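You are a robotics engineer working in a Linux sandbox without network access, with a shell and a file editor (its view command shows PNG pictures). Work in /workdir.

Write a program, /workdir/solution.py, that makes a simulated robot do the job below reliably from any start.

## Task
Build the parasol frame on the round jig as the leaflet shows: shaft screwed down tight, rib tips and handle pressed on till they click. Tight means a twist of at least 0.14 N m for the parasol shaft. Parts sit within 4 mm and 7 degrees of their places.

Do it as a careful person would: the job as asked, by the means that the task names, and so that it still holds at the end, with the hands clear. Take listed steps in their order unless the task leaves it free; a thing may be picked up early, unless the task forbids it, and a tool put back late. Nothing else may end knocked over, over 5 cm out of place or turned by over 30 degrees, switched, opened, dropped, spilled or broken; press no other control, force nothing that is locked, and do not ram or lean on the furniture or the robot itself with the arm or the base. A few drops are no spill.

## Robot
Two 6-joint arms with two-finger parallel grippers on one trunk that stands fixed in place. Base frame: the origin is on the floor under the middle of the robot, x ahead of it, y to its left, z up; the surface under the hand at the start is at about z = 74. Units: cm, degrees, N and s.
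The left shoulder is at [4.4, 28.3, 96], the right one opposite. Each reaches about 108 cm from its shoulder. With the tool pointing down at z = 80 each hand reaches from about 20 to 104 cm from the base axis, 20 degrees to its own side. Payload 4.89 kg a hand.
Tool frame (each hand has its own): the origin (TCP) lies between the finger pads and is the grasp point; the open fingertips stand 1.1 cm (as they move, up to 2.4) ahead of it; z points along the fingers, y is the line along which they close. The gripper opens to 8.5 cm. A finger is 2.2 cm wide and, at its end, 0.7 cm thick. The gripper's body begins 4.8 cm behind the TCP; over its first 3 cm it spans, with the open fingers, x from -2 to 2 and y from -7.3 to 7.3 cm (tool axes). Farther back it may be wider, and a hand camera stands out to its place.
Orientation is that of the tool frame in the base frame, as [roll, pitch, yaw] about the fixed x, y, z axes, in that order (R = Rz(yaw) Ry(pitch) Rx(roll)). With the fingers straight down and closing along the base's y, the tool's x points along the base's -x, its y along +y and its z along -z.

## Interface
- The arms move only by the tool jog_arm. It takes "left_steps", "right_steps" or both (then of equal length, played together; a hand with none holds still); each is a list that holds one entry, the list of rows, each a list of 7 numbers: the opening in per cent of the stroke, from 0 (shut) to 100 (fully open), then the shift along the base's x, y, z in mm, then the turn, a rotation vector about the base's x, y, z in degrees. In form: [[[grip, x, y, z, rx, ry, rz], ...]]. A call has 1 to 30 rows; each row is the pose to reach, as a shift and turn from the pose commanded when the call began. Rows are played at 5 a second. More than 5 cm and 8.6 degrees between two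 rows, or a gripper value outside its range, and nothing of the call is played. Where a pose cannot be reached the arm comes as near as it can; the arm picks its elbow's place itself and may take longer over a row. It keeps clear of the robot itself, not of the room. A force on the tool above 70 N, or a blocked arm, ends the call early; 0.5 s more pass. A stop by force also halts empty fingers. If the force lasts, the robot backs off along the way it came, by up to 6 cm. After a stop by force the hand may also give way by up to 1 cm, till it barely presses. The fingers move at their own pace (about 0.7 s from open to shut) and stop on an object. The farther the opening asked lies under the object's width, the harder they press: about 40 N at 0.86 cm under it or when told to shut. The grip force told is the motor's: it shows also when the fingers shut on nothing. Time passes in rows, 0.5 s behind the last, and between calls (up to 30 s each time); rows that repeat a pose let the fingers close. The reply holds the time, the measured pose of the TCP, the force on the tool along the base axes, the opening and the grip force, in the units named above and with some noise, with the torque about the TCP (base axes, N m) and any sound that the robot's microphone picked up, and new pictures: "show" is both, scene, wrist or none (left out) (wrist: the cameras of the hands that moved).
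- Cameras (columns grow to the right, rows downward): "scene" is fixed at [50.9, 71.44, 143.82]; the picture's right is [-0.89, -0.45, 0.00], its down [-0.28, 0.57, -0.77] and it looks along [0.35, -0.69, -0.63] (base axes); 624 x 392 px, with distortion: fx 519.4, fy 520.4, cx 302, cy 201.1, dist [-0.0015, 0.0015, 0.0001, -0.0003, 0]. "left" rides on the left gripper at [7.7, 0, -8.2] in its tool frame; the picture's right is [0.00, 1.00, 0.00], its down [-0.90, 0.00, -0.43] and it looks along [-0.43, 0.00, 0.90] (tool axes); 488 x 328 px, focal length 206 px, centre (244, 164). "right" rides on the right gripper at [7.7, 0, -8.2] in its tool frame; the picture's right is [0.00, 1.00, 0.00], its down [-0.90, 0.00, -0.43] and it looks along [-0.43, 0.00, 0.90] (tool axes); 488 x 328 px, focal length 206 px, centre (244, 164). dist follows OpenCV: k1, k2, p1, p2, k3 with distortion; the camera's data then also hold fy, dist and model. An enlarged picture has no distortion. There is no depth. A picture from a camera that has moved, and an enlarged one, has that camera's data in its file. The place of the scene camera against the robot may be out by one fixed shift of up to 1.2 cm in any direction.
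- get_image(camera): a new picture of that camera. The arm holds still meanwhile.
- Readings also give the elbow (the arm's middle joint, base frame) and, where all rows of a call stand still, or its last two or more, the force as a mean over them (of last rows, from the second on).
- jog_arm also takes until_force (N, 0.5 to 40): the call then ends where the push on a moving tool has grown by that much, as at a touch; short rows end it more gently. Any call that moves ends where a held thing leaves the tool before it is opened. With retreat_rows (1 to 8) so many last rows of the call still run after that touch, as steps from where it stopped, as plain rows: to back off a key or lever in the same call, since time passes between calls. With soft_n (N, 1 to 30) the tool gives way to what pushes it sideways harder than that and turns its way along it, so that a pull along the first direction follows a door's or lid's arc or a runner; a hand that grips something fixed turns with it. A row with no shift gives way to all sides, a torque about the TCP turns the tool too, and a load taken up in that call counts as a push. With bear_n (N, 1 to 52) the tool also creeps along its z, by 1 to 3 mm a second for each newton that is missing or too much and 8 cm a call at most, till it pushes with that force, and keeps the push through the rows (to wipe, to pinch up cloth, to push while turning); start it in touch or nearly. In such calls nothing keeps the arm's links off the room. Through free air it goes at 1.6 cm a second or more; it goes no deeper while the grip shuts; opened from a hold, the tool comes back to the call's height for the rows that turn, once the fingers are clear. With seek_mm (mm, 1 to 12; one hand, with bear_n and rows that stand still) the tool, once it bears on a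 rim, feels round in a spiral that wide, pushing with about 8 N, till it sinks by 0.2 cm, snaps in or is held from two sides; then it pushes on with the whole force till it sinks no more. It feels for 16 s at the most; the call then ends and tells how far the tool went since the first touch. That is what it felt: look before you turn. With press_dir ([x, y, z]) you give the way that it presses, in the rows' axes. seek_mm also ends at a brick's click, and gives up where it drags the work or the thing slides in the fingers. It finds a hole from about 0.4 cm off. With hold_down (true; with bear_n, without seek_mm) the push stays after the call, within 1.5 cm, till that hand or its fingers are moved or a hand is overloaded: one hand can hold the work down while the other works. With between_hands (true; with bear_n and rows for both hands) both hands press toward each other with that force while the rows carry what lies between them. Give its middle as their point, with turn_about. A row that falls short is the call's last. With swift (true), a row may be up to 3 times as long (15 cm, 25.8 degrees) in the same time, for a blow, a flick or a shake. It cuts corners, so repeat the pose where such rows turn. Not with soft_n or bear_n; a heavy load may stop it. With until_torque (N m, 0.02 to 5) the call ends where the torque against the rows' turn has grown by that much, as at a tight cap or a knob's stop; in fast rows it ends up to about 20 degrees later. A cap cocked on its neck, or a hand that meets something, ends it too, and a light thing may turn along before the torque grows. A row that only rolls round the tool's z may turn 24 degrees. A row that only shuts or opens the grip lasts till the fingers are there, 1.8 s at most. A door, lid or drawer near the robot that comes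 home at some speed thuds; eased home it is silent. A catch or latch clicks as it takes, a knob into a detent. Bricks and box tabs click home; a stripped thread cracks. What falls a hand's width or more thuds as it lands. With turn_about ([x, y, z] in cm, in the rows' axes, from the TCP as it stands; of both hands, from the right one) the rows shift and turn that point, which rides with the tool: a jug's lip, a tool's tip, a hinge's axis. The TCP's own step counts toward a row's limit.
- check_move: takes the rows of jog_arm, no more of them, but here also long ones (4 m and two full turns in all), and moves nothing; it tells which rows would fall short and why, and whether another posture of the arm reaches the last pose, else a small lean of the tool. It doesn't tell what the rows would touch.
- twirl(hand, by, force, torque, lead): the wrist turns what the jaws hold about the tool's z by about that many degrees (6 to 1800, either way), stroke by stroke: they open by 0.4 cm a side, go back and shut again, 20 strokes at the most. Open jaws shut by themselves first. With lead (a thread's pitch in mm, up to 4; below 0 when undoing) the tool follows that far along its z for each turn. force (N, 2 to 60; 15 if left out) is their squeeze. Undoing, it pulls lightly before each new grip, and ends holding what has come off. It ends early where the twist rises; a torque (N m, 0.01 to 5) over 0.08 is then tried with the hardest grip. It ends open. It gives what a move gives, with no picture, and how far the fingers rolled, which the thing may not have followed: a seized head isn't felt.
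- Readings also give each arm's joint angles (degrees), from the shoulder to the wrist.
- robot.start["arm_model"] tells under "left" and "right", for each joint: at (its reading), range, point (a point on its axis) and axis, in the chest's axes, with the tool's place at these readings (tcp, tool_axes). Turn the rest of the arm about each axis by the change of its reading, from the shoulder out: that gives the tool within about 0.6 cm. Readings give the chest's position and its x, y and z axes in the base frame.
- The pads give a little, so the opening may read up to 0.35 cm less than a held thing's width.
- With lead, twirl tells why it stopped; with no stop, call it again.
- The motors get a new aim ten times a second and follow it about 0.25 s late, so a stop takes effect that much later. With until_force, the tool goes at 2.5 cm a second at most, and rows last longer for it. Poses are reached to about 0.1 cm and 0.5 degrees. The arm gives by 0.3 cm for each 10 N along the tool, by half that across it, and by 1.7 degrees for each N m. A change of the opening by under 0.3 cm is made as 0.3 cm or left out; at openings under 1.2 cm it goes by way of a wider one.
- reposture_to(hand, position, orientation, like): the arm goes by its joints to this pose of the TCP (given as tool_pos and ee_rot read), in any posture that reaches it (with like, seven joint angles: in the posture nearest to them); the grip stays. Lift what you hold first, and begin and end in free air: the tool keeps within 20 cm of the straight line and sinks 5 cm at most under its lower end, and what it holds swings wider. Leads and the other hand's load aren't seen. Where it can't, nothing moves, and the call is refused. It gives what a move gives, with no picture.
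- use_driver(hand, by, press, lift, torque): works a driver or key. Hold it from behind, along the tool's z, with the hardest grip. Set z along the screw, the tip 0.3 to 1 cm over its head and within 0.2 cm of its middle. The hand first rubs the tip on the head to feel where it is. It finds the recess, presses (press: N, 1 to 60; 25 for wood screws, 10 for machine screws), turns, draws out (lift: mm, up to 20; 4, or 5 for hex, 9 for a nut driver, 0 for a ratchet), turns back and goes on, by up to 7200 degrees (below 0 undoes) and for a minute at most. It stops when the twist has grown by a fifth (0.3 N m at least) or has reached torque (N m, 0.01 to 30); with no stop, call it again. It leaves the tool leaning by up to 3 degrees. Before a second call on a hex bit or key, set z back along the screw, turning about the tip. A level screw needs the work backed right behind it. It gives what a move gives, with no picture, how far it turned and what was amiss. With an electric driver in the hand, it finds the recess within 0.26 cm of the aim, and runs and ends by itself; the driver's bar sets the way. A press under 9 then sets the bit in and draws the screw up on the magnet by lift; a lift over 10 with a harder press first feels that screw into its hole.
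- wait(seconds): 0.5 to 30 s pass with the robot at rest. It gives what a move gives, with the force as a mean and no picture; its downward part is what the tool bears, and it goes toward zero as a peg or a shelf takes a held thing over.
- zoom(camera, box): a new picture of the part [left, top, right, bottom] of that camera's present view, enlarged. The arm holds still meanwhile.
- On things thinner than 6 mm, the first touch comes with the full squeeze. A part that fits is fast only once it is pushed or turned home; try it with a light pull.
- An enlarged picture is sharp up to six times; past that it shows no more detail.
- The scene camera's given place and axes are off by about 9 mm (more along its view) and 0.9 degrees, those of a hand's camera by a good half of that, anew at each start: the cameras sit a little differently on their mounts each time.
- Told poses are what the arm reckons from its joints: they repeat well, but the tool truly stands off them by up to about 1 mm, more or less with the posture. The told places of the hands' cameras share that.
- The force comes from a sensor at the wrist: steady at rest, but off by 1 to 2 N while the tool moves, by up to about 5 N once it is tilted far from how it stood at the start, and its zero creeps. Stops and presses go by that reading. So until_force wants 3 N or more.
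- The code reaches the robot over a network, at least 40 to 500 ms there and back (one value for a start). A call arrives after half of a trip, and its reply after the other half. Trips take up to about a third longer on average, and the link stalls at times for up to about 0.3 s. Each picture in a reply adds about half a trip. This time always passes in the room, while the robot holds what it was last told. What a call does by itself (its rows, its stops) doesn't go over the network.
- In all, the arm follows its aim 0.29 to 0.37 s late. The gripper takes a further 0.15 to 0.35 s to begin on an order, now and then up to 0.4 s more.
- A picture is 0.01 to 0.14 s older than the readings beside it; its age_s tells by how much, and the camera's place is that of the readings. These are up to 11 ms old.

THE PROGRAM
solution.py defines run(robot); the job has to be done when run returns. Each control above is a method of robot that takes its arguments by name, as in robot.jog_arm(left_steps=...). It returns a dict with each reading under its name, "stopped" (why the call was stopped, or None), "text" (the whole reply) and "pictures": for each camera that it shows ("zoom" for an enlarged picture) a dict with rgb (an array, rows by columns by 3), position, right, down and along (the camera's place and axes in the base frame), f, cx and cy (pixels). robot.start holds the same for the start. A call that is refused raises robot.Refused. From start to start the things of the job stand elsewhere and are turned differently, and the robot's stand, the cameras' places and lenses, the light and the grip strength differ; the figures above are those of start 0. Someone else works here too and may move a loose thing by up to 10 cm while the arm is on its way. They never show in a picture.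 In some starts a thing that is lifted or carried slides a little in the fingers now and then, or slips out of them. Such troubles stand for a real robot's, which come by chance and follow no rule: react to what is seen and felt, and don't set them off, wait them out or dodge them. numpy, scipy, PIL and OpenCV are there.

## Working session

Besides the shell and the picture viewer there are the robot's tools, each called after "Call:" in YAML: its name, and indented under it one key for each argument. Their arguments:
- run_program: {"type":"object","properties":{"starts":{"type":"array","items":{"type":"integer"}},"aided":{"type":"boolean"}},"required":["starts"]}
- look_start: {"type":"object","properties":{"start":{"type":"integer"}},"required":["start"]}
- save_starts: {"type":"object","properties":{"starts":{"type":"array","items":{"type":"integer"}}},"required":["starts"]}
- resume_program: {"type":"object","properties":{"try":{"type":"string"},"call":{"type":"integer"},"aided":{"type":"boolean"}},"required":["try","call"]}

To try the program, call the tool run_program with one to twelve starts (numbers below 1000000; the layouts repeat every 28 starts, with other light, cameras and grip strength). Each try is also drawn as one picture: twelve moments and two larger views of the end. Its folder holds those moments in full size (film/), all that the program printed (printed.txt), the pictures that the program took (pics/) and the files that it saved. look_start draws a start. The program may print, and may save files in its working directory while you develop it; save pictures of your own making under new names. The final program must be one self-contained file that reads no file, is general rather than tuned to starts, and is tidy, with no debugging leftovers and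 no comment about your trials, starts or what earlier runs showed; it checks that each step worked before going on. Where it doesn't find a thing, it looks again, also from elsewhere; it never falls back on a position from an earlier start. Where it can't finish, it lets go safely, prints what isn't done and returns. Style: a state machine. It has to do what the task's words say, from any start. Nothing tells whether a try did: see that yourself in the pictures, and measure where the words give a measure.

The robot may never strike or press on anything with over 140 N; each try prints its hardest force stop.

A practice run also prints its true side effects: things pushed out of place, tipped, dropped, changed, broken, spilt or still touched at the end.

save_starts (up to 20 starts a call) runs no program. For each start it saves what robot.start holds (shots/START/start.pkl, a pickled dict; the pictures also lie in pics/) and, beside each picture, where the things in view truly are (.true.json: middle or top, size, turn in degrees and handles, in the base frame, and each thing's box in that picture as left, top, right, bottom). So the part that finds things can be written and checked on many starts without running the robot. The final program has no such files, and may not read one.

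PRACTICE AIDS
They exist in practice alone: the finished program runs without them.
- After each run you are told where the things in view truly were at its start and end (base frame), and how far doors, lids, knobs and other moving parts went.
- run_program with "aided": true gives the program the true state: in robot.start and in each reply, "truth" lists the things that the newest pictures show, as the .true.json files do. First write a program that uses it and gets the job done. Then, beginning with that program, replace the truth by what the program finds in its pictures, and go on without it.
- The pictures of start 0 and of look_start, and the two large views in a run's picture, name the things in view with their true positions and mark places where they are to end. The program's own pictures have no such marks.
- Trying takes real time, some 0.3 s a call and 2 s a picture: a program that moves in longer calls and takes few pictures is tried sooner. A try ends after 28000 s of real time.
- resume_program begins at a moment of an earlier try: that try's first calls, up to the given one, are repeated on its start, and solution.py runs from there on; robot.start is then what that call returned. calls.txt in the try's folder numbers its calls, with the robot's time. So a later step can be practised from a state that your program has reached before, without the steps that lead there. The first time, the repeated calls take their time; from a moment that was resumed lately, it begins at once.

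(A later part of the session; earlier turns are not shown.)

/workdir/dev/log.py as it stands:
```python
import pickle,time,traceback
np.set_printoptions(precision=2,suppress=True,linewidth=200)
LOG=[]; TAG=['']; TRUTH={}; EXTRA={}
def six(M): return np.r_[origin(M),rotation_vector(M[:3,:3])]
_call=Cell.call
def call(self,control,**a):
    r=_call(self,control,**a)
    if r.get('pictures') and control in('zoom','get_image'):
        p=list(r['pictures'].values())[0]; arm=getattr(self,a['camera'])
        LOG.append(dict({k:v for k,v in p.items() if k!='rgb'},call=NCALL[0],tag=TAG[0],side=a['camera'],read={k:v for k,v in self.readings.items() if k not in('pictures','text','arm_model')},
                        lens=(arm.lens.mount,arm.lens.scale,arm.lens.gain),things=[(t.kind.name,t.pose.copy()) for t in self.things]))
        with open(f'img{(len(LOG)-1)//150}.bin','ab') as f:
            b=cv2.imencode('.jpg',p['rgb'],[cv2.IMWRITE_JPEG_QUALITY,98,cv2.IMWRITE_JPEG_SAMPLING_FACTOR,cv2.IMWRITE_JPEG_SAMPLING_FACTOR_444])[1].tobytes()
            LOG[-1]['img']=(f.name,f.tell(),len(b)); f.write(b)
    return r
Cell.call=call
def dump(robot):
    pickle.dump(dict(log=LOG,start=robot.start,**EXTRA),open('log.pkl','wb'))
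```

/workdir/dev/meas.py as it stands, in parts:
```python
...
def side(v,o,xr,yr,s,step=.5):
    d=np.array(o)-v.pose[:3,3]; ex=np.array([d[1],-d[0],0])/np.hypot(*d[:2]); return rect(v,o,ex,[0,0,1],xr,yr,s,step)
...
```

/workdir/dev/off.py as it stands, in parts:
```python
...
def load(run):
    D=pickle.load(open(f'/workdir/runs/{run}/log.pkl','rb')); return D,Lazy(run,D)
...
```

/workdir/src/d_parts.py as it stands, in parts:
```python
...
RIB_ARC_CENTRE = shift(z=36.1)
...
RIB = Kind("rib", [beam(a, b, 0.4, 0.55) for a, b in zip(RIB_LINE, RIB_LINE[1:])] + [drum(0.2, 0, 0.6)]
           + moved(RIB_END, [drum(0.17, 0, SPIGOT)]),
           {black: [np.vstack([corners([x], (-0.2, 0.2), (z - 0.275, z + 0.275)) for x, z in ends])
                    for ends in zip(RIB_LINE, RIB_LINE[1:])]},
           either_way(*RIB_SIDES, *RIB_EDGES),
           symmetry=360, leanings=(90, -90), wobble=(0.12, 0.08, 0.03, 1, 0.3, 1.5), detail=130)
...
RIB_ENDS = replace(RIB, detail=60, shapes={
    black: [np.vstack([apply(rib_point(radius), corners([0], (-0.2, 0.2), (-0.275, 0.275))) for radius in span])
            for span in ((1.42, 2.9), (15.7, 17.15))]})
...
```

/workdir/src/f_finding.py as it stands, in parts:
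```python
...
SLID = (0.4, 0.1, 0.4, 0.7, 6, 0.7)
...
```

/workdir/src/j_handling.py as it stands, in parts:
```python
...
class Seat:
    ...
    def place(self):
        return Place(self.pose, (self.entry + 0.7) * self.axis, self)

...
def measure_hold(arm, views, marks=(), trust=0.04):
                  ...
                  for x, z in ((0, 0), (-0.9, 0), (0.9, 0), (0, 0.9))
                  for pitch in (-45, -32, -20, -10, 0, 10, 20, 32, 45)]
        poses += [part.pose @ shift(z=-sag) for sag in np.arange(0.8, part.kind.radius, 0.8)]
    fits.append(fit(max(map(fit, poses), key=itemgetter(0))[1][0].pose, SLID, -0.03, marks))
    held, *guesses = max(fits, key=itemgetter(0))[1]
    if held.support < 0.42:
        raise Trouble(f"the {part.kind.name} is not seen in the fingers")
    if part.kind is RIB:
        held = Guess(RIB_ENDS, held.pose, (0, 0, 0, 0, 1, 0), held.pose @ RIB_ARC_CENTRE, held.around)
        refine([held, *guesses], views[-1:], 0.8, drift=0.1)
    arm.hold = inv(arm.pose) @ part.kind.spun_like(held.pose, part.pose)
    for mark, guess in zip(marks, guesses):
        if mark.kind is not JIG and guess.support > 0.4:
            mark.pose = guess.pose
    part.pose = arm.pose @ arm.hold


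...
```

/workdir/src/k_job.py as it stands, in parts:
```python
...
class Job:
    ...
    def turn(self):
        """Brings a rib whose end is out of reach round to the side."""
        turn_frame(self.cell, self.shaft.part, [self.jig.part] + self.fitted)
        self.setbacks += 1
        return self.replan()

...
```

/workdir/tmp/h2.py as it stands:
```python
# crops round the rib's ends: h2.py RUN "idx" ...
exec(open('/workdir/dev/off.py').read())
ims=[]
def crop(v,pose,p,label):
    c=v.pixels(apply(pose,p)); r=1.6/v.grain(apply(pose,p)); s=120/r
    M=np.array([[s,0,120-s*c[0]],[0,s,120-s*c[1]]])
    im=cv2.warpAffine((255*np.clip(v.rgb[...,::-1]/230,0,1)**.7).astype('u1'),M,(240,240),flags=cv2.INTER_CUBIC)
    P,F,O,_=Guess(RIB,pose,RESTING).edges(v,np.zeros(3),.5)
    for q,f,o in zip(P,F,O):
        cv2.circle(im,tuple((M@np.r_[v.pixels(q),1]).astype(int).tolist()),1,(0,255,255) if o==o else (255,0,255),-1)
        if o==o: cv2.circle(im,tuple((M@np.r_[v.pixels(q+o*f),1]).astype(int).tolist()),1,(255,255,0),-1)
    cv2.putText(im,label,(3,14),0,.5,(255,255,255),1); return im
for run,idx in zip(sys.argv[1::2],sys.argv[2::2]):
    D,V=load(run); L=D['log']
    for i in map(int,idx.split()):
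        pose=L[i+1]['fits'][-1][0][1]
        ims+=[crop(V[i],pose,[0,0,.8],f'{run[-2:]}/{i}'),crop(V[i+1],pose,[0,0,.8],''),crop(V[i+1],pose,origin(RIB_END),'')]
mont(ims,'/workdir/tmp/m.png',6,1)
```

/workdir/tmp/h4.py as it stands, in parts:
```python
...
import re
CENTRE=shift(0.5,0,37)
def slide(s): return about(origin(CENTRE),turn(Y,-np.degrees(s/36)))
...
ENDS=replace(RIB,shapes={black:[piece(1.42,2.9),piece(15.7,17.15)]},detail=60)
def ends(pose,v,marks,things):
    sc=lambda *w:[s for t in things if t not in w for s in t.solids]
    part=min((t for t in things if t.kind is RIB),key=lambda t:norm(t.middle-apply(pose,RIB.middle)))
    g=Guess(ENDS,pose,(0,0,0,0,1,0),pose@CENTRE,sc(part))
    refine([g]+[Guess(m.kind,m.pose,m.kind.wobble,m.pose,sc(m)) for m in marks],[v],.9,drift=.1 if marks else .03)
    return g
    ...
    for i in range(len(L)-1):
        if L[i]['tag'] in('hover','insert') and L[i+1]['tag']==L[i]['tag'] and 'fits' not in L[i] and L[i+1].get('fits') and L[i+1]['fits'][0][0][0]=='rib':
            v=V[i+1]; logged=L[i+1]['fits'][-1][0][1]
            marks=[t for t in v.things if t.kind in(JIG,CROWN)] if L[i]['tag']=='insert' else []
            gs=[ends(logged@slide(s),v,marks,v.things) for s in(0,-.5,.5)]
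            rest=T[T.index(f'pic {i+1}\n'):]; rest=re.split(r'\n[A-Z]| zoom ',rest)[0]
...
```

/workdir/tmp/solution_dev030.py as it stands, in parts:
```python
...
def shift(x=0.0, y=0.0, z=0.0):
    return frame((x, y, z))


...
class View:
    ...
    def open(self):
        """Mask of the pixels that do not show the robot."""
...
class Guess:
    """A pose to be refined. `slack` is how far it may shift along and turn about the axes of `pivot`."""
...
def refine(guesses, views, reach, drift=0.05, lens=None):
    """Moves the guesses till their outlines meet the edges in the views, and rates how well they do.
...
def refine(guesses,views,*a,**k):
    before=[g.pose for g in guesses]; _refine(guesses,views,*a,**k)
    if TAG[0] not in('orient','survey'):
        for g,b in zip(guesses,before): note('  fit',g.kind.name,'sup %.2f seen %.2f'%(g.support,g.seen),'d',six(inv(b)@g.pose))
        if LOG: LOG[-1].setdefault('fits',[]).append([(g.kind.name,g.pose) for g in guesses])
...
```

```bash
cd /workdir && tools/tr 038_start81 329 600 s | grep -v " fit " | cut -c1-130; n=$(grep -A1 "stopped on its way" runs/038_start81/trace.txt | tail -1 | awk '{print $3}'); tools/tr 038_start81 $((n-8)) $((n+3)) m
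```

```text
 !! a rib is not in sight
RECOVER call 331 t 881.9
SURVEY call 331 t 881.9
 found rib (array([101.21 -19.19 77.82]) 'stray' np.float64(43.0))
 leg right rib w .4 c 1.2 lean 13.0 50.0 [ 95.99 -13.94 80.96] [88.79 -9.89 77.82]
PICK call 374 t 960.0
HOVER call 379 t 1002.0
 hold d [ .1 .03 -.07 .06 -.72 -.12]
INSERT call 385 t 1017.8
 hold d [-1. -.02 1.23 .02 15.68 -. ]
OFFER call 391 t 1035.8
 hold d [-.12 .01 -.03 .04 -.07 -.09]
 leg left rib w .4 c 3 lean 22.0 22.0 [ 76.95 -12.44 89.79] [ 76.95 -12.44 89.79]
PICK call 399 t 1080.8
OFFER call 407 t 1100.5
 hold d [ .22 -.01 .04 -.04 -.21 -.01]
 leg right rib w .4 c .3 lean 76.0 76.0 [73.13 1.95 85.97] [73.13 1.95 85.97]
PICK call 414 t 1132.0
 !! the right arm has no free way to [72. 4. 88.]
RECOVER call 414 t 1132.0
INSPECT call 415 t 1139.4
 hold d [ .27 -.03 -.03 -.06 -.58 .14]
OFFER call 419 t 1145.6
 hold d [ .25 .01 .02 .01 -.34 -.04]
 leg right rib w .4 c .6 lean 63.0 63.0 [71.34 .21 85.34] [71.34 .21 85.34]
PICK call 425 t 1174.0
 SHORT [-1.11 .27 -.24 .79 -3.05 -.11] t: 1184.1 left_tool_pos: [80.08 -7.04 89.59] left_ee_rot: [162.3 -10.0 -43.4] left_wrist_fo
OFFER call 434 t 1196.6
 hold d [ .12 -. -.02 .01 -.33 . ]
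 leg left rib w .4 c .4 lean 17.0 17.0 [ 76.99 -12.45 89.04] [ 76.99 -12.45 89.04]
PICK call 443 t 1235.3
OFFER call 450 t 1256.4
 hold d [-.17 .01 .03 -.04 .51 -.04]
 leg right rib w .4 c 3 lean 53.0 53.0 [81.04 .66 83.09] [81.04 .66 83.09]
PICK call 456 t 1284.5
OFFER call 464 t 1307.1
 hold d [ .02 -.02 . . -.03 .09]
 leg left rib w .4 c .3 lean 51.0 30.0 [80.44 1.44 83.81] [88.79 -9.89 77.82]
PICK call 469 t 1322.7
HOVER call 477 t 1340.4
 hold d [ .14 .03 -. -. -.51 -.09]
INSERT call 484 t 1364.9
 !! the left arm stopped on its way: stopped in row 5 (left hand): the force on the tool changed by as much as was asked; the comm
RECOVER call 487 t 1374.8
INSPECT call 487 t 1374.8
 hold d [-1.66 .05 .68 -.06 9.22 .05]
HOVER call 490 t 1380.8
INSERT call 491 t 1388.5
 hold d [-.28 .01 .06 .05 .78 -.07]
CHECK call 498 t 1405.9
SURVEY call 502 t 1409.7
 found keeper disc (array([70.36 -9.32 74.83]) 'flat' np.float64(.0))
 leg right keeper disc w 4.8 c .8 lean .0 .0 [70.36 -9.32 73.96] [87.2 -8.96 78.99]
PICK call 544 t 1474.2
HOVER call 552 t 1512.0
INSERT call 552 t 1512.0
 hold d [-.02 .01 .04 -.12 -.42 -. ]
CHECK call 563 t 1546.7
FINISH call 567 t 1550.5
RECOVER call 567 t 1550.5
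 479 r 16 [42.01 -29.99 106.02] F [-.5 -.5 .4] M [.05 -.07 .04] w 1.27 .0
 480 l 11 uf [85.75 2.74 85.94] F [.0 -.4 -1.6] M [-.08 -.09 -.01] w .41 42.5
 481 l 12 uf [90.73 -11.05 85.85] F [.1 -.1 -.9] M [.01 -.03 .02] w .41 41.6
 482 zoom left pic 45
 483 r 20 [79.43 -24.38 92.4] F [.4 2.0 .0] M [-.1 .02 -.06] w 1.27 .1
 484 zoom right pic 46
 fit rib sup .75 seen 1.34 d [ . .03 -.01 -. -.29 -.09]
 fit rib sup .77 seen 1.34 d [-.27 .03 .06 -.02 .12 -.13]
 fit rib sup .53 seen 1.00 d [ .14 . . . -.22 . ]
 hold d [ .14 .03 -. -. -.51 -.09]
INSERT call 484 t 1364.9
 485 r 20 [41.97 -29.94 106.02] F [-.1 -.5 .7] M [.06 -.03 .05] w 1.27 .0
 486 l 6 uf [90.75 -11.01 82.88] F [.1 .0 -.5] M [.0 -.02 .01] w .41 41.7 stopped in row 5 (left hand): the force on the tool changed by as much
 487 l 7 [90.76 -11.03 85.34] F [-.5 -.7 -.9] M [.07 -.11 .08] w .41 41.1
 !! the left arm stopped on its way: stopped in row 5 (left hand): the force on the tool changed by as much as was asked; the commanded pose now lies 
RECOVER call 487 t 1374.8
INSPECT call 487 t 1374.8
 488 zoom left pic 47
 489 r 20 [83.91 -26.22 95.6] F [-1.1 2.1 -.1] M [-.16 -.09 -.17] w 1.27 .0
 490 zoom right pic 48
 fit rib sup .38 seen 1.36 d [ . -. -.01 -.01 .02 -.06]
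 fit rib sup .41 seen 1.36 d [-.04 .02 -.2 .03 -.93 -.21]
 fit rib sup .65 seen .77 d [-.2 . . . .31 -. ]
 hold d [-1.66 .05 .68 -.06 9.22 .05]
PLAN call 490 t 1380.8
HOVER call 490 t 1380.8
```

```bash
cd /workdir && grep "zoom" runs/038_start81/trace.txt | awk '$1>=407 && $1<=427 {printf "%s:%s:%s ", $1,$3,$5}'; echo; ids=$(grep "zoom left" runs/038_start81/trace.txt | awk '$1>=407 && $1<=426 {printf "%s ", $5}'); OMP_NUM_THREADS=1 python3 tmp/h2.py 038_start81 "$ids 45"; tools/tr 038_start81 407 426 | grep "fit\|hold"
```

```text
411:left:33 414:right:34 416:left:35 419:right:36 423:left:37 425:right:38 
 fit rib sup .78 seen 1.21 d [-.01 -.01 .04 -.04 .16 -.01]
 fit rib sup .78 seen 1.21 d [ .07 -.01 .05 -.07 .04 -.02]
 fit rib sup .58 seen 1.00 d [ .23 . . . -.36 . ]
 hold d [ .22 -.01 .04 -.04 -.21 -.01]
 fit rib sup .81 seen 1.23 d [ . -.03 -.03 -.06 -.15 .14]
 fit rib sup .82 seen 1.23 d [-.08 -.03 -.04 -.09 -.02 .14]
 fit rib sup .60 seen 1.00 d [ .27 -. . -. -.42 . ]
 hold d [ .27 -.03 -.03 -.06 -.58 .14]
 fit rib sup .73 seen 1.26 d [-.01 .01 .02 .01 .07 -.04]
 fit rib sup .74 seen 1.24 d [-.35 .01 .04 .03 .63 -.06]
 fit rib sup .66 seen 1.00 d [ .26 . . . -.41 . ]
 hold d [ .25 .01 .02 .01 -.34 -.04]
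```

View /workdir/tmp/m.png

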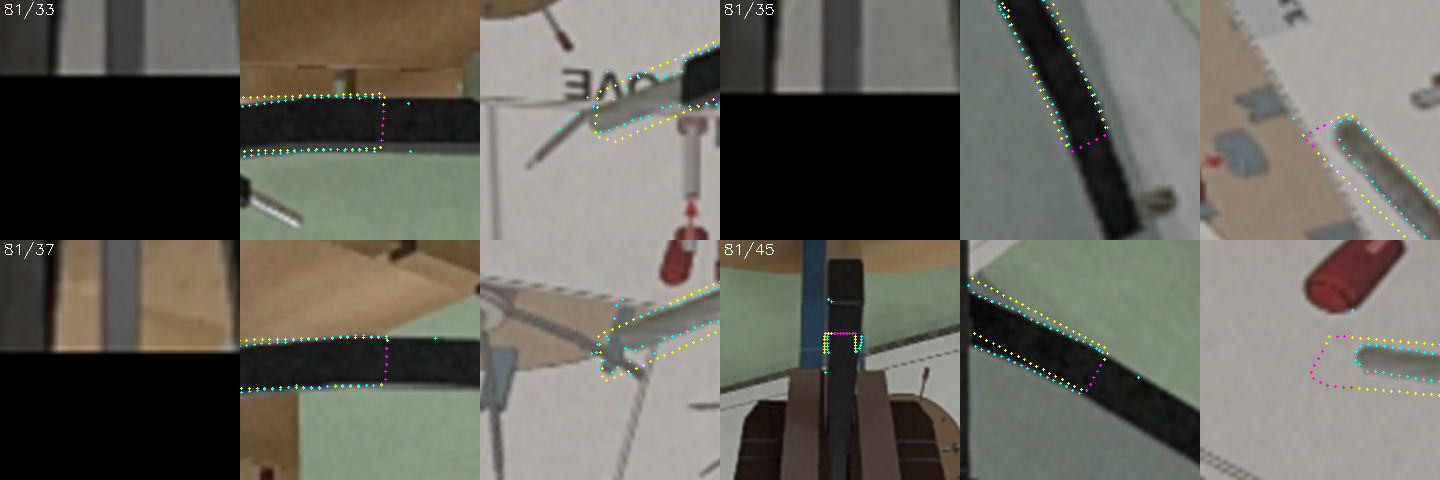

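```bash
cd /workdir && tools/e <<'P'
sub('j_','''    if part.kind is RIB:
        held = Guess(RIB_ENDS, held.pose, (0, 0, 0, 0, 1, 0), held.pose @ RIB_ARC_CENTRE, held.around)
        refine([held, *guesses], views[-1:], 0.8, drift=0.1)
''','''    if part.kind is RIB:
        held = match_ends(held, views[-1], guesses)
''','''    """Finds how the part sits in the fingers and how the marks stand. A hold that has not changed gains by `trust`.

    Only its ends tell how far along its arc a rib is held; they are taken from the last view, which is from the side.
    """
''','''    """Finds how the part sits in the fingers and how the marks stand. A hold that has not changed gains by `trust`."""
''')
sub('f_','''def chords(''','''def match_ends(rib, view, marks):
    """Slides the guess of a rib along its arc till its ends meet those in a view from the side.

    The guesses of the marks fix the camera's place. If both ends show, the search goes far.
    """
    def fit(angle):
        pose = centre @ turn(Y, angle) @ inv(RIB_ARC_CENTRE)
        guess = Guess(RIB_ENDS, pose, (0, 0, 0, 0, 1, 0), centre, rib.around)
        refine([guess, *marks], [view], 0.8, drift=0.1)
        return guess

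    centre = rib.pose @ RIB_ARC_CENTRE
    near = fit(0)
    far = [fit(angle) for angle in np.arange(-4.2, 4.3, 1.2) if near.seen > 0.6]
    return max([near] + far, key=lambda guess: guess.rating + 0.06 * (guess is near))


def chords(''')
P
python3 - <<'P'
s=open('tmp/h4.py').read()
a=s.index("    g=Guess(ENDS"); b=s.index("out=[]")
s=s[:a]+"    return match_ends(Guess(RIB,pose,SLID,around=sc(part)),v,[Guess(m.kind,m.pose,m.kind.wobble,m.pose,sc(m)) for m in marks])\n"+s[b:]
s=s.replace("in('hover','insert')","in('hover','offer','inspect')").replace("(0,-.5,.5)","(0,-1.5,.7,1.6)").replace("shift(0.5,0,37)","RIB_ARC_CENTRE")
open('tmp/h6.py','w').write(s)
P
export OMP_NUM_THREADS=1; timeout 560 python3 tmp/h6.py tmp/ha.pkl runs/030_start* runs/038* & timeout 560 python3 tmp/h6.py tmp/hb.pkl runs/027_start*; wait; python3 - <<'P'
import pickle,numpy as np
np.set_printoptions(precision=2,suppress=True)
O=sum((pickle.load(open(f'/workdir/tmp/h{x}.pkl','rb')) for x in 'ab'),[])
R=np.array([o[3] for o in O]); print(len(R),'spread',np.percentile(np.ptp(R,axis=1),[50,75,90,97]),'shift',np.percentile(R[:,0],[3,10,25,50,75,90,97]))
for o in O:
    if np.ptp(o[3])>.25 or abs(o[3][0])>.3: print(o[0],o[1],o[2],o[3],'%.2f %.2f'%o[4:6])
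P
```

```text
164 spread [0.01 0.02 1.54 2.91] shift [-1.51 -0.18 -0.07 -0.02  0.02  0.08  0.18]
030_start101 86 hover [0.49 0.52 0.59 0.56] 0.84 1.00
030_start54 121 hover [-0.21 -1.42  0.79  1.47] 0.75 0.61
030_start55 99 hover [-0.   -0.01  0.01  1.84] 0.89 0.97
030_start55 106 hover [-0.03 -0.96  0.48  1.29] 0.78 0.61
030_start77 65 hover [ 0.01 -1.28  0.31  1.8 ] 0.72 0.55
030_start77 79 hover [0.07 0.06 0.05 1.69] 0.62 0.73
030_start78 68 hover [ 0.05 -0.88  0.5   1.64] 0.76 0.48
030_start80 77 hover [ 0.06 -1.83  0.75  1.  ] 0.71 0.52
030_start81 65 hover [-0.3  -0.31 -0.29 -0.31] 0.82 1.00
030_start82 93 hover [-0.07 -1.35  0.86  1.3 ] 0.78 0.67
030_start83 96 hover [-0.52 -0.57 -0.57 -0.57] 0.72 1.00
030_start83 106 hover [-0.07 -0.06 -0.05  1.55] 0.88 0.72
030_start83 113 hover [ 0.09 -2.01  0.97  1.51] 0.83 0.48
030_start98 86 hover [-0.04 -1.2   0.6   1.58] 0.78 0.54
030_start99 47 hover [-0.43 -0.46 -0.37 -0.41] 0.60 1.00
030_start99 67 hover [-0.07 -0.91  0.59  1.44] 0.78 0.48
038_start81 27 hover [-1.99 -1.99 -1.99 -1.35] 0.83 1.00
038_start81 31 offer [-0.93 -0.94 -0.93 -0.93] 0.87 1.00
038_start81 33 offer [-1.22 -1.24 -1.22 -1.23] 0.89 0.75
038_start81 35 inspect [-1.49 -1.48 -1.47 -1.47] 0.91 0.81
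038_start81 37 offer [-1.74 -1.75 -1.74 -0.98] 0.91 0.79
038_start81 39 offer [-1.87 -1.87 -1.88  1.4 ] 0.84 0.61
038_start81 41 offer [-1.73 -1.72 -1.74  1.3 ] 0.82 1.00
038_start81 43 offer [-0.06 -1.85  0.47  1.5 ] 0.69 0.52
038_start81 45 hover [-1.97 -1.98 -1.98 -1.58] 0.87 1.00
038_start81 47 inspect [-0.35 -0.36 -0.36 -0.36] 0.87 0.77
027_start115 106 hover [-0.11 -1.47 -0.13 -0.13] 0.60 1.00
027_start117 93 hover [0.   0.01 0.01 1.66] 0.88 0.68
027_start118 108 hover [ 0.05 -1.76  0.08  1.1 ] 0.77 0.52
027_start118 156 hover [0.77 0.77 0.76 0.77] 0.88 1.00
027_start74 56 hover [-0.05 -0.72 -0.03 -0.04] 0.73 1.00
```

```bash
cd /workdir && ls bak && cp -r src bak/src_14 && cat tools/mk.sh && wc -l src/*.py && awk 'length>120' src/*.py | head
```

```text
src_01
src_02
src_03
src_04
src_05
src_06
src_07
src_08
src_09
src_10
src_11
src_12
src_13
#!/bin/bash
# usage: mk.sh files...  -> solution.py
cd /workdir; rm -f solution.py; for f in "$@"; do cat $f >> solution.py; echo -e "\n" >> solution.py; done; python3 -m py_compile solution.py && echo built
   213 src/a_geometry.py
    98 src/b_robot_model.py
    49 src/c_colours.py
   187 src/d_parts.py
   205 src/e_vision.py
   264 src/f_finding.py
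   355 src/g_motion.py
    89 src/h_survey.py
   241 src/i_planning.py
   389 src/j_handling.py
   379 src/k_job.py
  2469 total
```

```bash
cd /workdir && cat src/k_job.py
```

```text
# ---------------------------------------------------------------- the job

MOST_STEPS = 600
SETBACKS_PER_PART = 8
MEETING_X = 77.0


class State(Enum):
    ORIENT = auto()
    SURVEY = auto()
    MAKE_ROOM = auto()
    PLAN = auto()
    PICK = auto()
    SET_DOWN = auto()
    OFFER = auto()
    HOVER = auto()
    INSERT = auto()
    PRESS = auto()
    CHECK = auto()
    SCREW = auto()
    TURN = auto()
    CLEAR = auto()
    NUDGE = auto()
    RECOVER = auto()
    INSPECT = auto()
    FINISH = auto()


class Job:
    """The state machine: each state is a method that does one step and returns the next state."""

    def __init__(self, robot):
        self.cell = Cell(robot)
        self.jig = Seat(JIG)
        self.crown = Seat(CROWN, self.jig, FORKS[0] @ shift(z=1.6), 1.8, swivel=2, seek=0.4)
        self.ribs = [Seat(RIB, self.jig, fork @ shift(RIB_PIN[0] + 0.12, 0, RIB_PIN[1]), 1.2, spacing=(0.1, 0.055, 0))
                     for fork in FORKS]
        self.shaft = Seat(SHAFT, self.crown, shift(z=4.3), 1.3, short=0.45)
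        self.steps = [[self.crown], self.ribs, [Seat(KEEPER, self.crown, shift(z=3.4), 2.2)], [self.shaft],
                      [Seat(RUNNER, self.shaft, shift(z=4), 11)],
                      [Seat(HANDLE, self.shaft, shift(z=12.6), 2.4, short=0.3, push=60)],
                      [Seat(TIP, rib, RIB_END, SPIGOT, short=0.72, push=35) for rib in self.ribs]]
        self.roomy, self.tight, self.setbacks = False, False, 0
        self.viewpoints = []
        self.leg = self.part = self.lost_at = None

    def run(self):
        state = State.ORIENT
        for _ in range(MOST_STEPS):
            if state is State.FINISH:
                break
            try:
                state = getattr(self, state.name.lower())()
            except (Trouble, self.cell.robot.Refused) as trouble:
                print(f"{state.name}: {trouble}")
                self.setbacks += 1
                state = State.RECOVER if self.setbacks < SETBACKS_PER_PART else State.FINISH
        self.finish()

    @property
    def fitted(self):
        return [seat.part for step in self.steps for seat in step if seat.part]

    @property
    def empty_seats(self):
        """The empty seats of the first unfinished step, the farthest first."""
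        seats = next((empty for step in self.steps if (empty := [seat for seat in step if not seat.part])), [])
        return sorted(seats, key=lambda seat: -apply(seat.pose, seat.kind.middle)[0])

    @property
    def loose(self):
        """The parts for the empty seats."""
        kinds = {seat.kind for seat in self.empty_seats}
        return [thing for thing in self.cell.things if thing.kind in kinds and thing not in self.fitted]

    def orient(self):
        self.jig.part = orient(self.cell, min(3 * self.setbacks, 8))
        return State.SURVEY

    def survey(self):
        self.viewpoints = survey(self.cell, self.jig.part, self.fitted, self.viewpoints, self.empty_seats, self.lost_at)
        for rib in self.ribs:
            if rib.part and rib.part not in self.cell.things:
                self.part, rib.part = rib.part, None
        for seat, part in itertools.product(self.empty_seats, self.loose):
            if seat.holds(part.pose, self.cell.clicks):
                self.accept(seat, part)
        if self.roomy:
            return State.PLAN
        for kind, count in INVENTORY.items():
            if sum(thing.kind is kind for thing in self.cell.things) < count and self.setbacks < 3:
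                raise Trouble(f"a {kind.name} is not in sight")
        return State.MAKE_ROOM

    def accept(self, seat, part):
        part.pose = seat.pose @ turn(Z, heading((inv(seat.pose) @ part.pose)[:3, 0]))
        seat.part, self.setbacks = part, 0

    def make_room(self):
        """The leaflet may stand so close that the far rib tips cannot be put on; it is then slid back a little."""
        ends = [self.jig.part.pose @ rib.offset @ RIB_END @ shift(z=SPIGOT) for rib in self.ribs]
        tips = np.vstack([carried(TIP, end) for end in ends])
        self.roomy = True
        for leaflet in (thing for thing in self.cell.things if thing.kind is LEAFLET):
            if gaps(leaflet.solids, tips[:, :3], tips[:, 3]).min() < 1.6 and push_back(self.cell, leaflet):
                return State.SURVEY
        return State.PLAN

    def whereabouts(self, part):
        ways = [seat.place.way_out for seat in self.empty_seats if seat.guides(part.pose)]
        ways += [PASSING_WAY for arm in self.cell.arms if arm.load is part]
        return Place(part.pose, ways[0] if ways else free_way(self.cell, part), part)

    def plan(self):
        """Chooses the next part, and the arm and grasp for its next leg. Parts that lie on others go first."""
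        cell = self.cell
        if self.shaft.part and not self.tight:
            return State.SCREW
        if not self.empty_seats:
            return State.FINISH
        kind, starts, goals = self.empty_seats[0].kind, [], [seat.place for seat in self.empty_seats]
        if not cell.holder:
            if len(self.loose) < (len(goals) if self.setbacks < 2 else 1):
                raise Trouble(f"a {kind.name} is not in sight")
            strays = [part for part in self.loose if part.stray]
            starts = [self.whereabouts(part) for part in strays[:1] or self.loose]
        if cell.holder and self.part.kind is not kind:
            self.leg = None
        elif kind is not RIB:
            between = stopovers(cell, starts[0].owner if starts else self.part)
            legs = (Planner(cell, kind, starts, between, [goal]).first_leg for goal in goals)
            self.leg = next(filter(None, legs), None)
        elif starts:
            self.leg = self.plan_rib(starts, goals)
        else:
            self.leg = Planner(cell, RIB, [], [], goals).first_leg
            if self.leg is None:
                return State.OFFER
        if self.leg or cell.holder and self.plan_rest():
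            return self.delivery() if cell.holder else State.PICK
        if starts and not plan_lift(cell, starts):
            self.part = starts[0].owner
            return State.CLEAR
        if starts and kind is TIP and origin(goals[0].pose)[0] > self.jig.part.middle[0] + 5:
            return State.TURN
        raise Trouble(f"no grasp brings the {kind.name} to its place")

    def plan_rib(self, starts, goals):
        """A hard seat may be reached by way of an easy one. A rib that reaches none is lifted to be passed on."""
        cell = self.cell
        start, goal = hardest_pair(cell, starts, goals)
        between = [place._replace(cost=ELBOW_ROOM - room_left(place, starts, start)) for place in goals]
        spares = [Place(rib.part.pose, owner=rib.part) for rib in self.ribs if rib.part and not start.owner.stray]
        spares = [spare._replace(cost=2 * Planner(cell, RIB, [start], [], [spare]).cost) for spare in spares]
        return Planner(cell, RIB, [start] + spares, between, [goal]).first_leg or plan_lift(cell, [start])

    def replan(self):
        self.setbacks += 0.25
        return State.PLAN if self.setbacks < SETBACKS_PER_PART else State.FINISH

    def delivery(self):
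        owner = self.leg.end.owner
        return State.SET_DOWN if owner is None else State.HOVER if isinstance(owner, Seat) else State.OFFER

    def pick(self):
        """Looks at the part once more from close by, takes it and lifts it."""
        arm, grasp, start, _ = self.leg
        self.part = part = start.owner
        arm.other.park()
        arm.opening = grasp.station.width + PLAY
        arm.travel(start.pose @ grasp.pose @ shift(z=-APPROACH))
        part.pose = start.pose
        if not arm.other.load:
            view = arm.picture(close_up(part, apply(start.pose, origin(grasp.station.pose)), 7))
            guess = match(part.kind, start.pose, RESTING, [view], self.cell.scenery(part), drift=0)
            if guess.support < 0.5:
                raise Trouble(f"the {part.kind.name} is not where it was seen")
            part.pose = guess.pose
            if not within(guess.pose @ grasp.pose, start.pose @ grasp.pose, 0.5, 8):
                return self.replan()
        take(arm, part, grasp, part.pose @ grasp.pose)
        part.stray = False
        for rib in self.ribs:
            rib.part = None if rib.part is part else rib.part
        if arm.other.load:
            let_go(arm.other)
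        draw_out(arm, start.way_out)
        return self.delivery()

    def set_down(self):
        """Lowers the held part till it touches the table, and lets go."""
        arm, _, _, end = self.leg
        arm.other.park()
        arm.travel(frame(end.way_out) @ end.pose @ inv(arm.hold))
        check_hold(arm)
        target = end.pose @ inv(arm.hold)
        if not arm.line(shift(z=0.6) @ target, step=0.45, until_force=TOUCH + 1):
            arm.line(shift(z=-0.6) @ target, step=0.08, until_force=TOUCH)
        check_hold(arm)
        self.part.pose[2, 3] = end.pose[2, 3]
        let_go(arm)
        return State.RECOVER if self.part.stray else State.PLAN

    def offer(self):
        """Holds a rib out to the other hand, which can bring it to its seat."""
        arm = self.cell.holder
        _, y, level = origin(self.jig.part.pose)
        plan_offer(arm, [MEETING_X, y / 2, level + 14], [seat.place for seat in self.empty_seats])
        arm.other.park()
        arm.park()
        inspect_hold(arm)
        self.part.stray = True
        return self.replan()

    def hover(self):
        """Stops well above the seat with a long part, whose end sinks far if it slides, and looks at it there."""
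        arm, _, _, end = self.leg
        planned = arm.hold
        above = frame(end.way_out + HOVER_HEIGHT * Z) @ end.pose @ inv(planned)
        arm.other.park()
        if self.part.kind.radius > HOVER_HEIGHT and not within(arm.pose, above, HOVER_HEIGHT + 1, 20):
            if (way := arm.way_to(above)) is not None:
                arm.follow(way)
                inspect_hold(arm)
        return State.INSERT if same_hold(arm.hold, planned) else self.replan()

    def align(self, arm, seat, trust):
        """Measures, with both hand cameras, how the part sits in the fingers and how the things that take it stand."""
        part, is_rib = arm.load, arm.load.kind is RIB
        marks = list(dict.fromkeys(mark.part for mark in (self.jig, self.crown, seat.base) if mark.part))
        points = close_up(part, origin(part.pose), 9 if is_rib else 4)
        points = np.vstack([points - depth * seat.axis for depth in (0, 1.5, 0 if is_rib else 3.5)])
        own = arm.picture(points)
        ray = unit(points.mean(0) - origin(own.pose))
        avoid = [ray, 0.7 * np.cross(ray, arm.pose[:3, 1]), 0.6 * seat.axis, is_rib * part.pose[:3, 0]]
        arm_when_in = moved(frame(-seat.place.way_out), arm.solids)
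        other = arm.other.watch(points, self.cell.scenery(part, *marks) + grown(arm.solids, 0.15), avoid, arm_when_in)
        measure_hold(arm, [own, other], marks, trust)

    def insert(self):
        """Brings the part before its seat and leads it in, trying a little aside if it catches."""
        arm, _, _, end = self.leg
        seat = end.owner
        spin, planned = inv(seat.pose) @ seat.kind.spun_like(seat.pose, end.pose), arm.hold
        arm.other.park()
        arm.travel(frame(end.way_out) @ end.pose @ inv(arm.hold))
        for attempt in range(7):
            check_hold(arm)
            if attempt % 3 == 0:
                self.align(arm, seat, 0.04 if attempt % 2 == 0 else -0.04)
                if not same_hold(arm.hold, planned):
                    return self.replan()
            target = seat.trial(attempt, int(self.setbacks)) @ spin @ inv(arm.hold)
            arm.settle(frame(end.way_out) @ target)
            self.cell.clicks = 0
            if feel_in(arm, seat, target):
                return State.PRESS if seat.push else State.CHECK
            draw_out(arm, end.way_out - seat.height(self.part.pose) * seat.axis)
        self.cell.mishaps.append(target)
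        raise Trouble(f"the {seat.kind.name} does not go in")

    def look(self):
        """Views of the part from where both hands are."""
        points = close_up(self.part, origin(self.part.pose), 15)
        return [arm.picture(points) for arm in self.cell.arms]

    def press(self):
        """Presses the part on. If no click is heard, it is let go only if it is seen to be home."""
        arm, _, _, end = self.leg
        outside = origin(arm.pose) + end.way_out
        press_home(arm, end.owner)
        if not self.cell.clicks:
            check_hold(arm)
            try:
                measure_hold(arm, self.look(), trust=0)
                if not end.owner.holds(self.part.pose, False):
                    raise Trouble(f"the {self.part.kind.name} has not clicked")
            except Trouble:
                draw_out(arm, outside - origin(arm.pose))
                raise
        return State.CHECK

    def check(self):
        """Lets go and sees that the part stays in its seat. After the last rib, all are looked over."""
        arm, seat, part = self.leg.arm, self.leg.end.owner, self.part
        let_go(arm)
        guess = Guess(part.kind, part.pose, (0.3, 0.3, 0.3, 1.5, 1.5, 1.5), around=self.cell.scenery(part))
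        refine([guess], self.look(), 0.5, drift=0.08)
        if guess.support < 0.45 or not seat.holds(guess.pose, self.cell.clicks):
            raise Trouble(f"the {part.kind.name} is not seen in its place")
        part.pose = guess.pose
        self.accept(seat, part)
        return State.SURVEY if seat in self.ribs and all(rib.part for rib in self.ribs) else State.PLAN

    def screw(self):
        run_down(self.cell, self.shaft.part)
        felt = tighten(self.cell, self.shaft.part)
        if felt < NEEDED_TWIST + 0.03:
            raise Trouble(f"the shaft took a twist of only {felt:.2f} N m")
        self.tight = True
        return State.PLAN

    def turn(self):
        """Brings a rib whose end is out of reach round to the side."""
        turn_frame(self.cell, self.shaft.part, [self.jig.part] + self.fitted)
        self.setbacks += 1
        return self.replan()

    def clear(self):
        """Has a loose part set aside if that is what keeps the hands from the next one."""
        others = [thing for thing in self.cell.things if thing.kind.stations and thing not in [self.part, *self.fitted]]
        others.sort(key=lambda other: norm(other.middle - self.part.middle))
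        legs = (plan_aside(self.cell, self.whereabouts(other), self.whereabouts(self.part)) for other in others[:4])
        self.leg = next(filter(None, legs), None)
        if self.leg is None:
            return State.NUDGE
        self.setbacks += 0.25
        return State.PICK

    def nudge(self):
        """Pushes a part that the fingers cannot get round, and looks for it anew."""
        if not push_free(self.cell, self.part):
            raise Trouble(f"no hand reaches the {self.part.kind.name}")
        self.setbacks += 0.5
        return State.RECOVER if self.setbacks < SETBACKS_PER_PART else State.FINISH

    def recover(self):
        """Gets the hands free. A part that is not held any more has fallen, and is looked for."""
        if self.part and self.part not in self.fitted:
            self.lost_at = self.part.middle
        for arm in self.cell.arms:
            arm.offer = None
            if arm.load and not arm.gripping:
                arm.load.pose = shift(z=self.cell.table[0][2] - arm.load.heights.min()) @ arm.load.pose
            if arm.gripping != bool(arm.load):
                arm.load = None
                arm.grip(arm.width + PLAY)
            back_off(arm)
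        if self.cell.holder:
            return State.INSPECT
        return State.SURVEY if self.jig.part else State.ORIENT

    def inspect(self):
        """Finds how a part sits in the fingers after a setback. After several it is set down, to be taken anew."""
        if int(self.setbacks) == SETBACKS_PER_PART // 2 and self.plan_rest():
            return State.SET_DOWN
        inspect_hold(self.cell.holder)
        return State.PLAN

    def plan_rest(self):
        """Plans a leg that brings the held part to the bare table, at worst so that it topples there."""
        for unsteady in ((), range(-165, 181, 2 * ROUND)):
            self.leg = Planner(self.cell, self.part.kind, [], [], stopovers(self.cell, self.part, unsteady)).first_leg
            if self.leg:
                self.part.stray = bool(unsteady)
                break
        return self.leg

    def put_away(self):
        """Sets down a part that is still held: on the bare table if it can, else on what is under it."""
        if arm := self.cell.holder:
            if self.plan_rest():
                return self.set_down()
            arm.line(shift(z=self.cell.table[0][2] - origin(arm.pose)[2]) @ arm.pose, step=0.45, until_force=TOUCH)
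            let_go(arm)

    def finish(self):
        for step in (self.recover, self.put_away, self.cell.left.park, self.cell.right.park):
            try:
                step()
            except (Trouble, self.cell.robot.Refused) as trouble:
                print(trouble)
        missing = [seat.kind.name for step in self.steps for seat in step if not seat.part]
        missing += [] if self.tight else ["tightening the shaft"]
        print("Not done: " + ", ".join(missing) if missing else "The parasol frame is built.")


def run(robot):
    Job(robot).run()
```

```bash
cd /workdir && tools/mk.sh src/*.py dev/log.py dev/j1.py && df -h . | tail -1 && du -sh runs && cat dev/j1.py | head -60
```

```text
built
/dev/vda        252G  7.4G   74G  10% /
5.9G	runs
import base64,zlib
NCALL=[0]; SNAPS={}; TRACE=[]
def note(*a):
    TRACE.append(' '.join(str(x) for x in a))
_call2=Cell.call
def call2(self,control,**a):
    NCALL[0]+=1
    r=_call2(self,control,**a)
    if control=='jog_arm':
        s='left' if 'left_steps' in a else 'right'
        note('    ',NCALL[0],s[0],len(a[s+'_steps'][0]),'uf' if 'until_force' in a else '',r[s+'_tool_pos'],'F',r[s+'_wrist_force'],'M',r[s+'_moment'],'w',r[s+'_gripper_width'],r[s+'_grip_force'],r.get('heard') or '',(r['stopped'] or '')[:70])
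    elif LOG:
        LOG[-1]['truth']=r.get('truth'); note('    ',NCALL[0],control,a.get('camera'),'pic',len(LOG)-1)
    return r
Cell.call=call2
_jog=Arm.jog
def jog(self,poses,start=None,**o):
    r=_jog(self,poses,start,**o)
    if not r and not within(self.pose,poses[-1],.4,2): note('  SHORT',six(inv(self.pose)@poses[-1]),self.cell.readings['text'][:200].replace('\n',' '))
    return r
Arm.jog=jog
_refine=refine
def refine(guesses,views,*a,**k):
    before=[g.pose for g in guesses]; _refine(guesses,views,*a,**k)
    if TAG[0] not in('orient','survey'):
        for g,b in zip(guesses,before): note('  fit',g.kind.name,'sup %.2f seen %.2f'%(g.support,g.seen),'d',six(inv(b)@g.pose))
        if LOG: LOG[-1].setdefault('fits',[]).append([(g.kind.name,g.pose) for g in guesses])
def snap(job):
    c=job.cell; seats=[job.jig]+[s for st in job.steps for s in st]
    return dict(things=[(t.kind.name,t.pose.tolist()) for t in c.things],seats=[c.things.index(s.part) if s.part in c.things else None for s in seats],tight=job.tight,
        table=np.array(c.table).tolist(),lens=[(a.lens.mount.tolist(),float(a.lens.scale),a.lens.gain.tolist(),a.opening,a.camera.tolist(),float(a.first_view.told_focal)) for a in c.arms])
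def restore(robot,S):
    global table_corners
    robot.start['pictures']={s:robot.get_image(camera=s)['pictures'][s] for s in('left','right')}; NCALL[0]+=2
    job=Job(robot); c=job.cell; K={k.name:k for k in(JIG,*INVENTORY)}
    c.things=[Thing(K[n],np.array(p)) for n,p in S['things']]; job.tight=S['tight']
    for s,i in zip([job.jig]+[s for st in job.steps for s in st],S['seats']): s.part=None if i is None else c.things[i]
    for a,l in zip(c.arms,S['lens']): a.lens.mount,a.lens.scale,a.lens.gain,a.opening=np.array(l[0]),l[1],np.array(l[2]),l[3]
    tc=table_corners; table_corners=lambda v,l:tuple(np.array(S['table'])); furnish(c,None,S['table'][0][2]); table_corners=tc
    job.orient=lambda:State.PLAN; job.roomy=True
    return job
def wrap(name):
    f=getattr(Job,name)
    def g(self):
        TAG[0]=name
        if name=='plan' and not any(a.load for a in self.cell.arms): SNAPS[NCALL[0]]=snap(self)
        note(name.upper(),'call',NCALL[0],'t',self.cell.readings['t'])
        if name in('survey','plan'): EXTRA['snaps']=SNAPS; dump(self.cell.robot); open('trace.txt','w').write('\n'.join(TRACE))
        try: r=f(self)
        except Exception as e: note('  !!',e); raise
        if name in("plan","offer","clear") and r in(State.PICK,State.INSERT,State.SET_DOWN):
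            arm,gr,st,en=self.leg; note('  leg',arm.side,(st.owner if st else self.part).kind.name,'w',gr.station.width,'c',gr.cost,'lean',st and lean(st.pose@gr.pose).round(),lean(en.pose@gr.pose).round(),st and origin(st.pose),origin(en.pose))
        return r
    setattr(Job,name,g)
for s in State: wrap(s.name.lower())
RESUME=None
def run(robot):
    try:
        if RESUME: NCALL[0]=RESUME[0]
        job=restore(robot,RESUME[1]) if RESUME else Job(robot)
```

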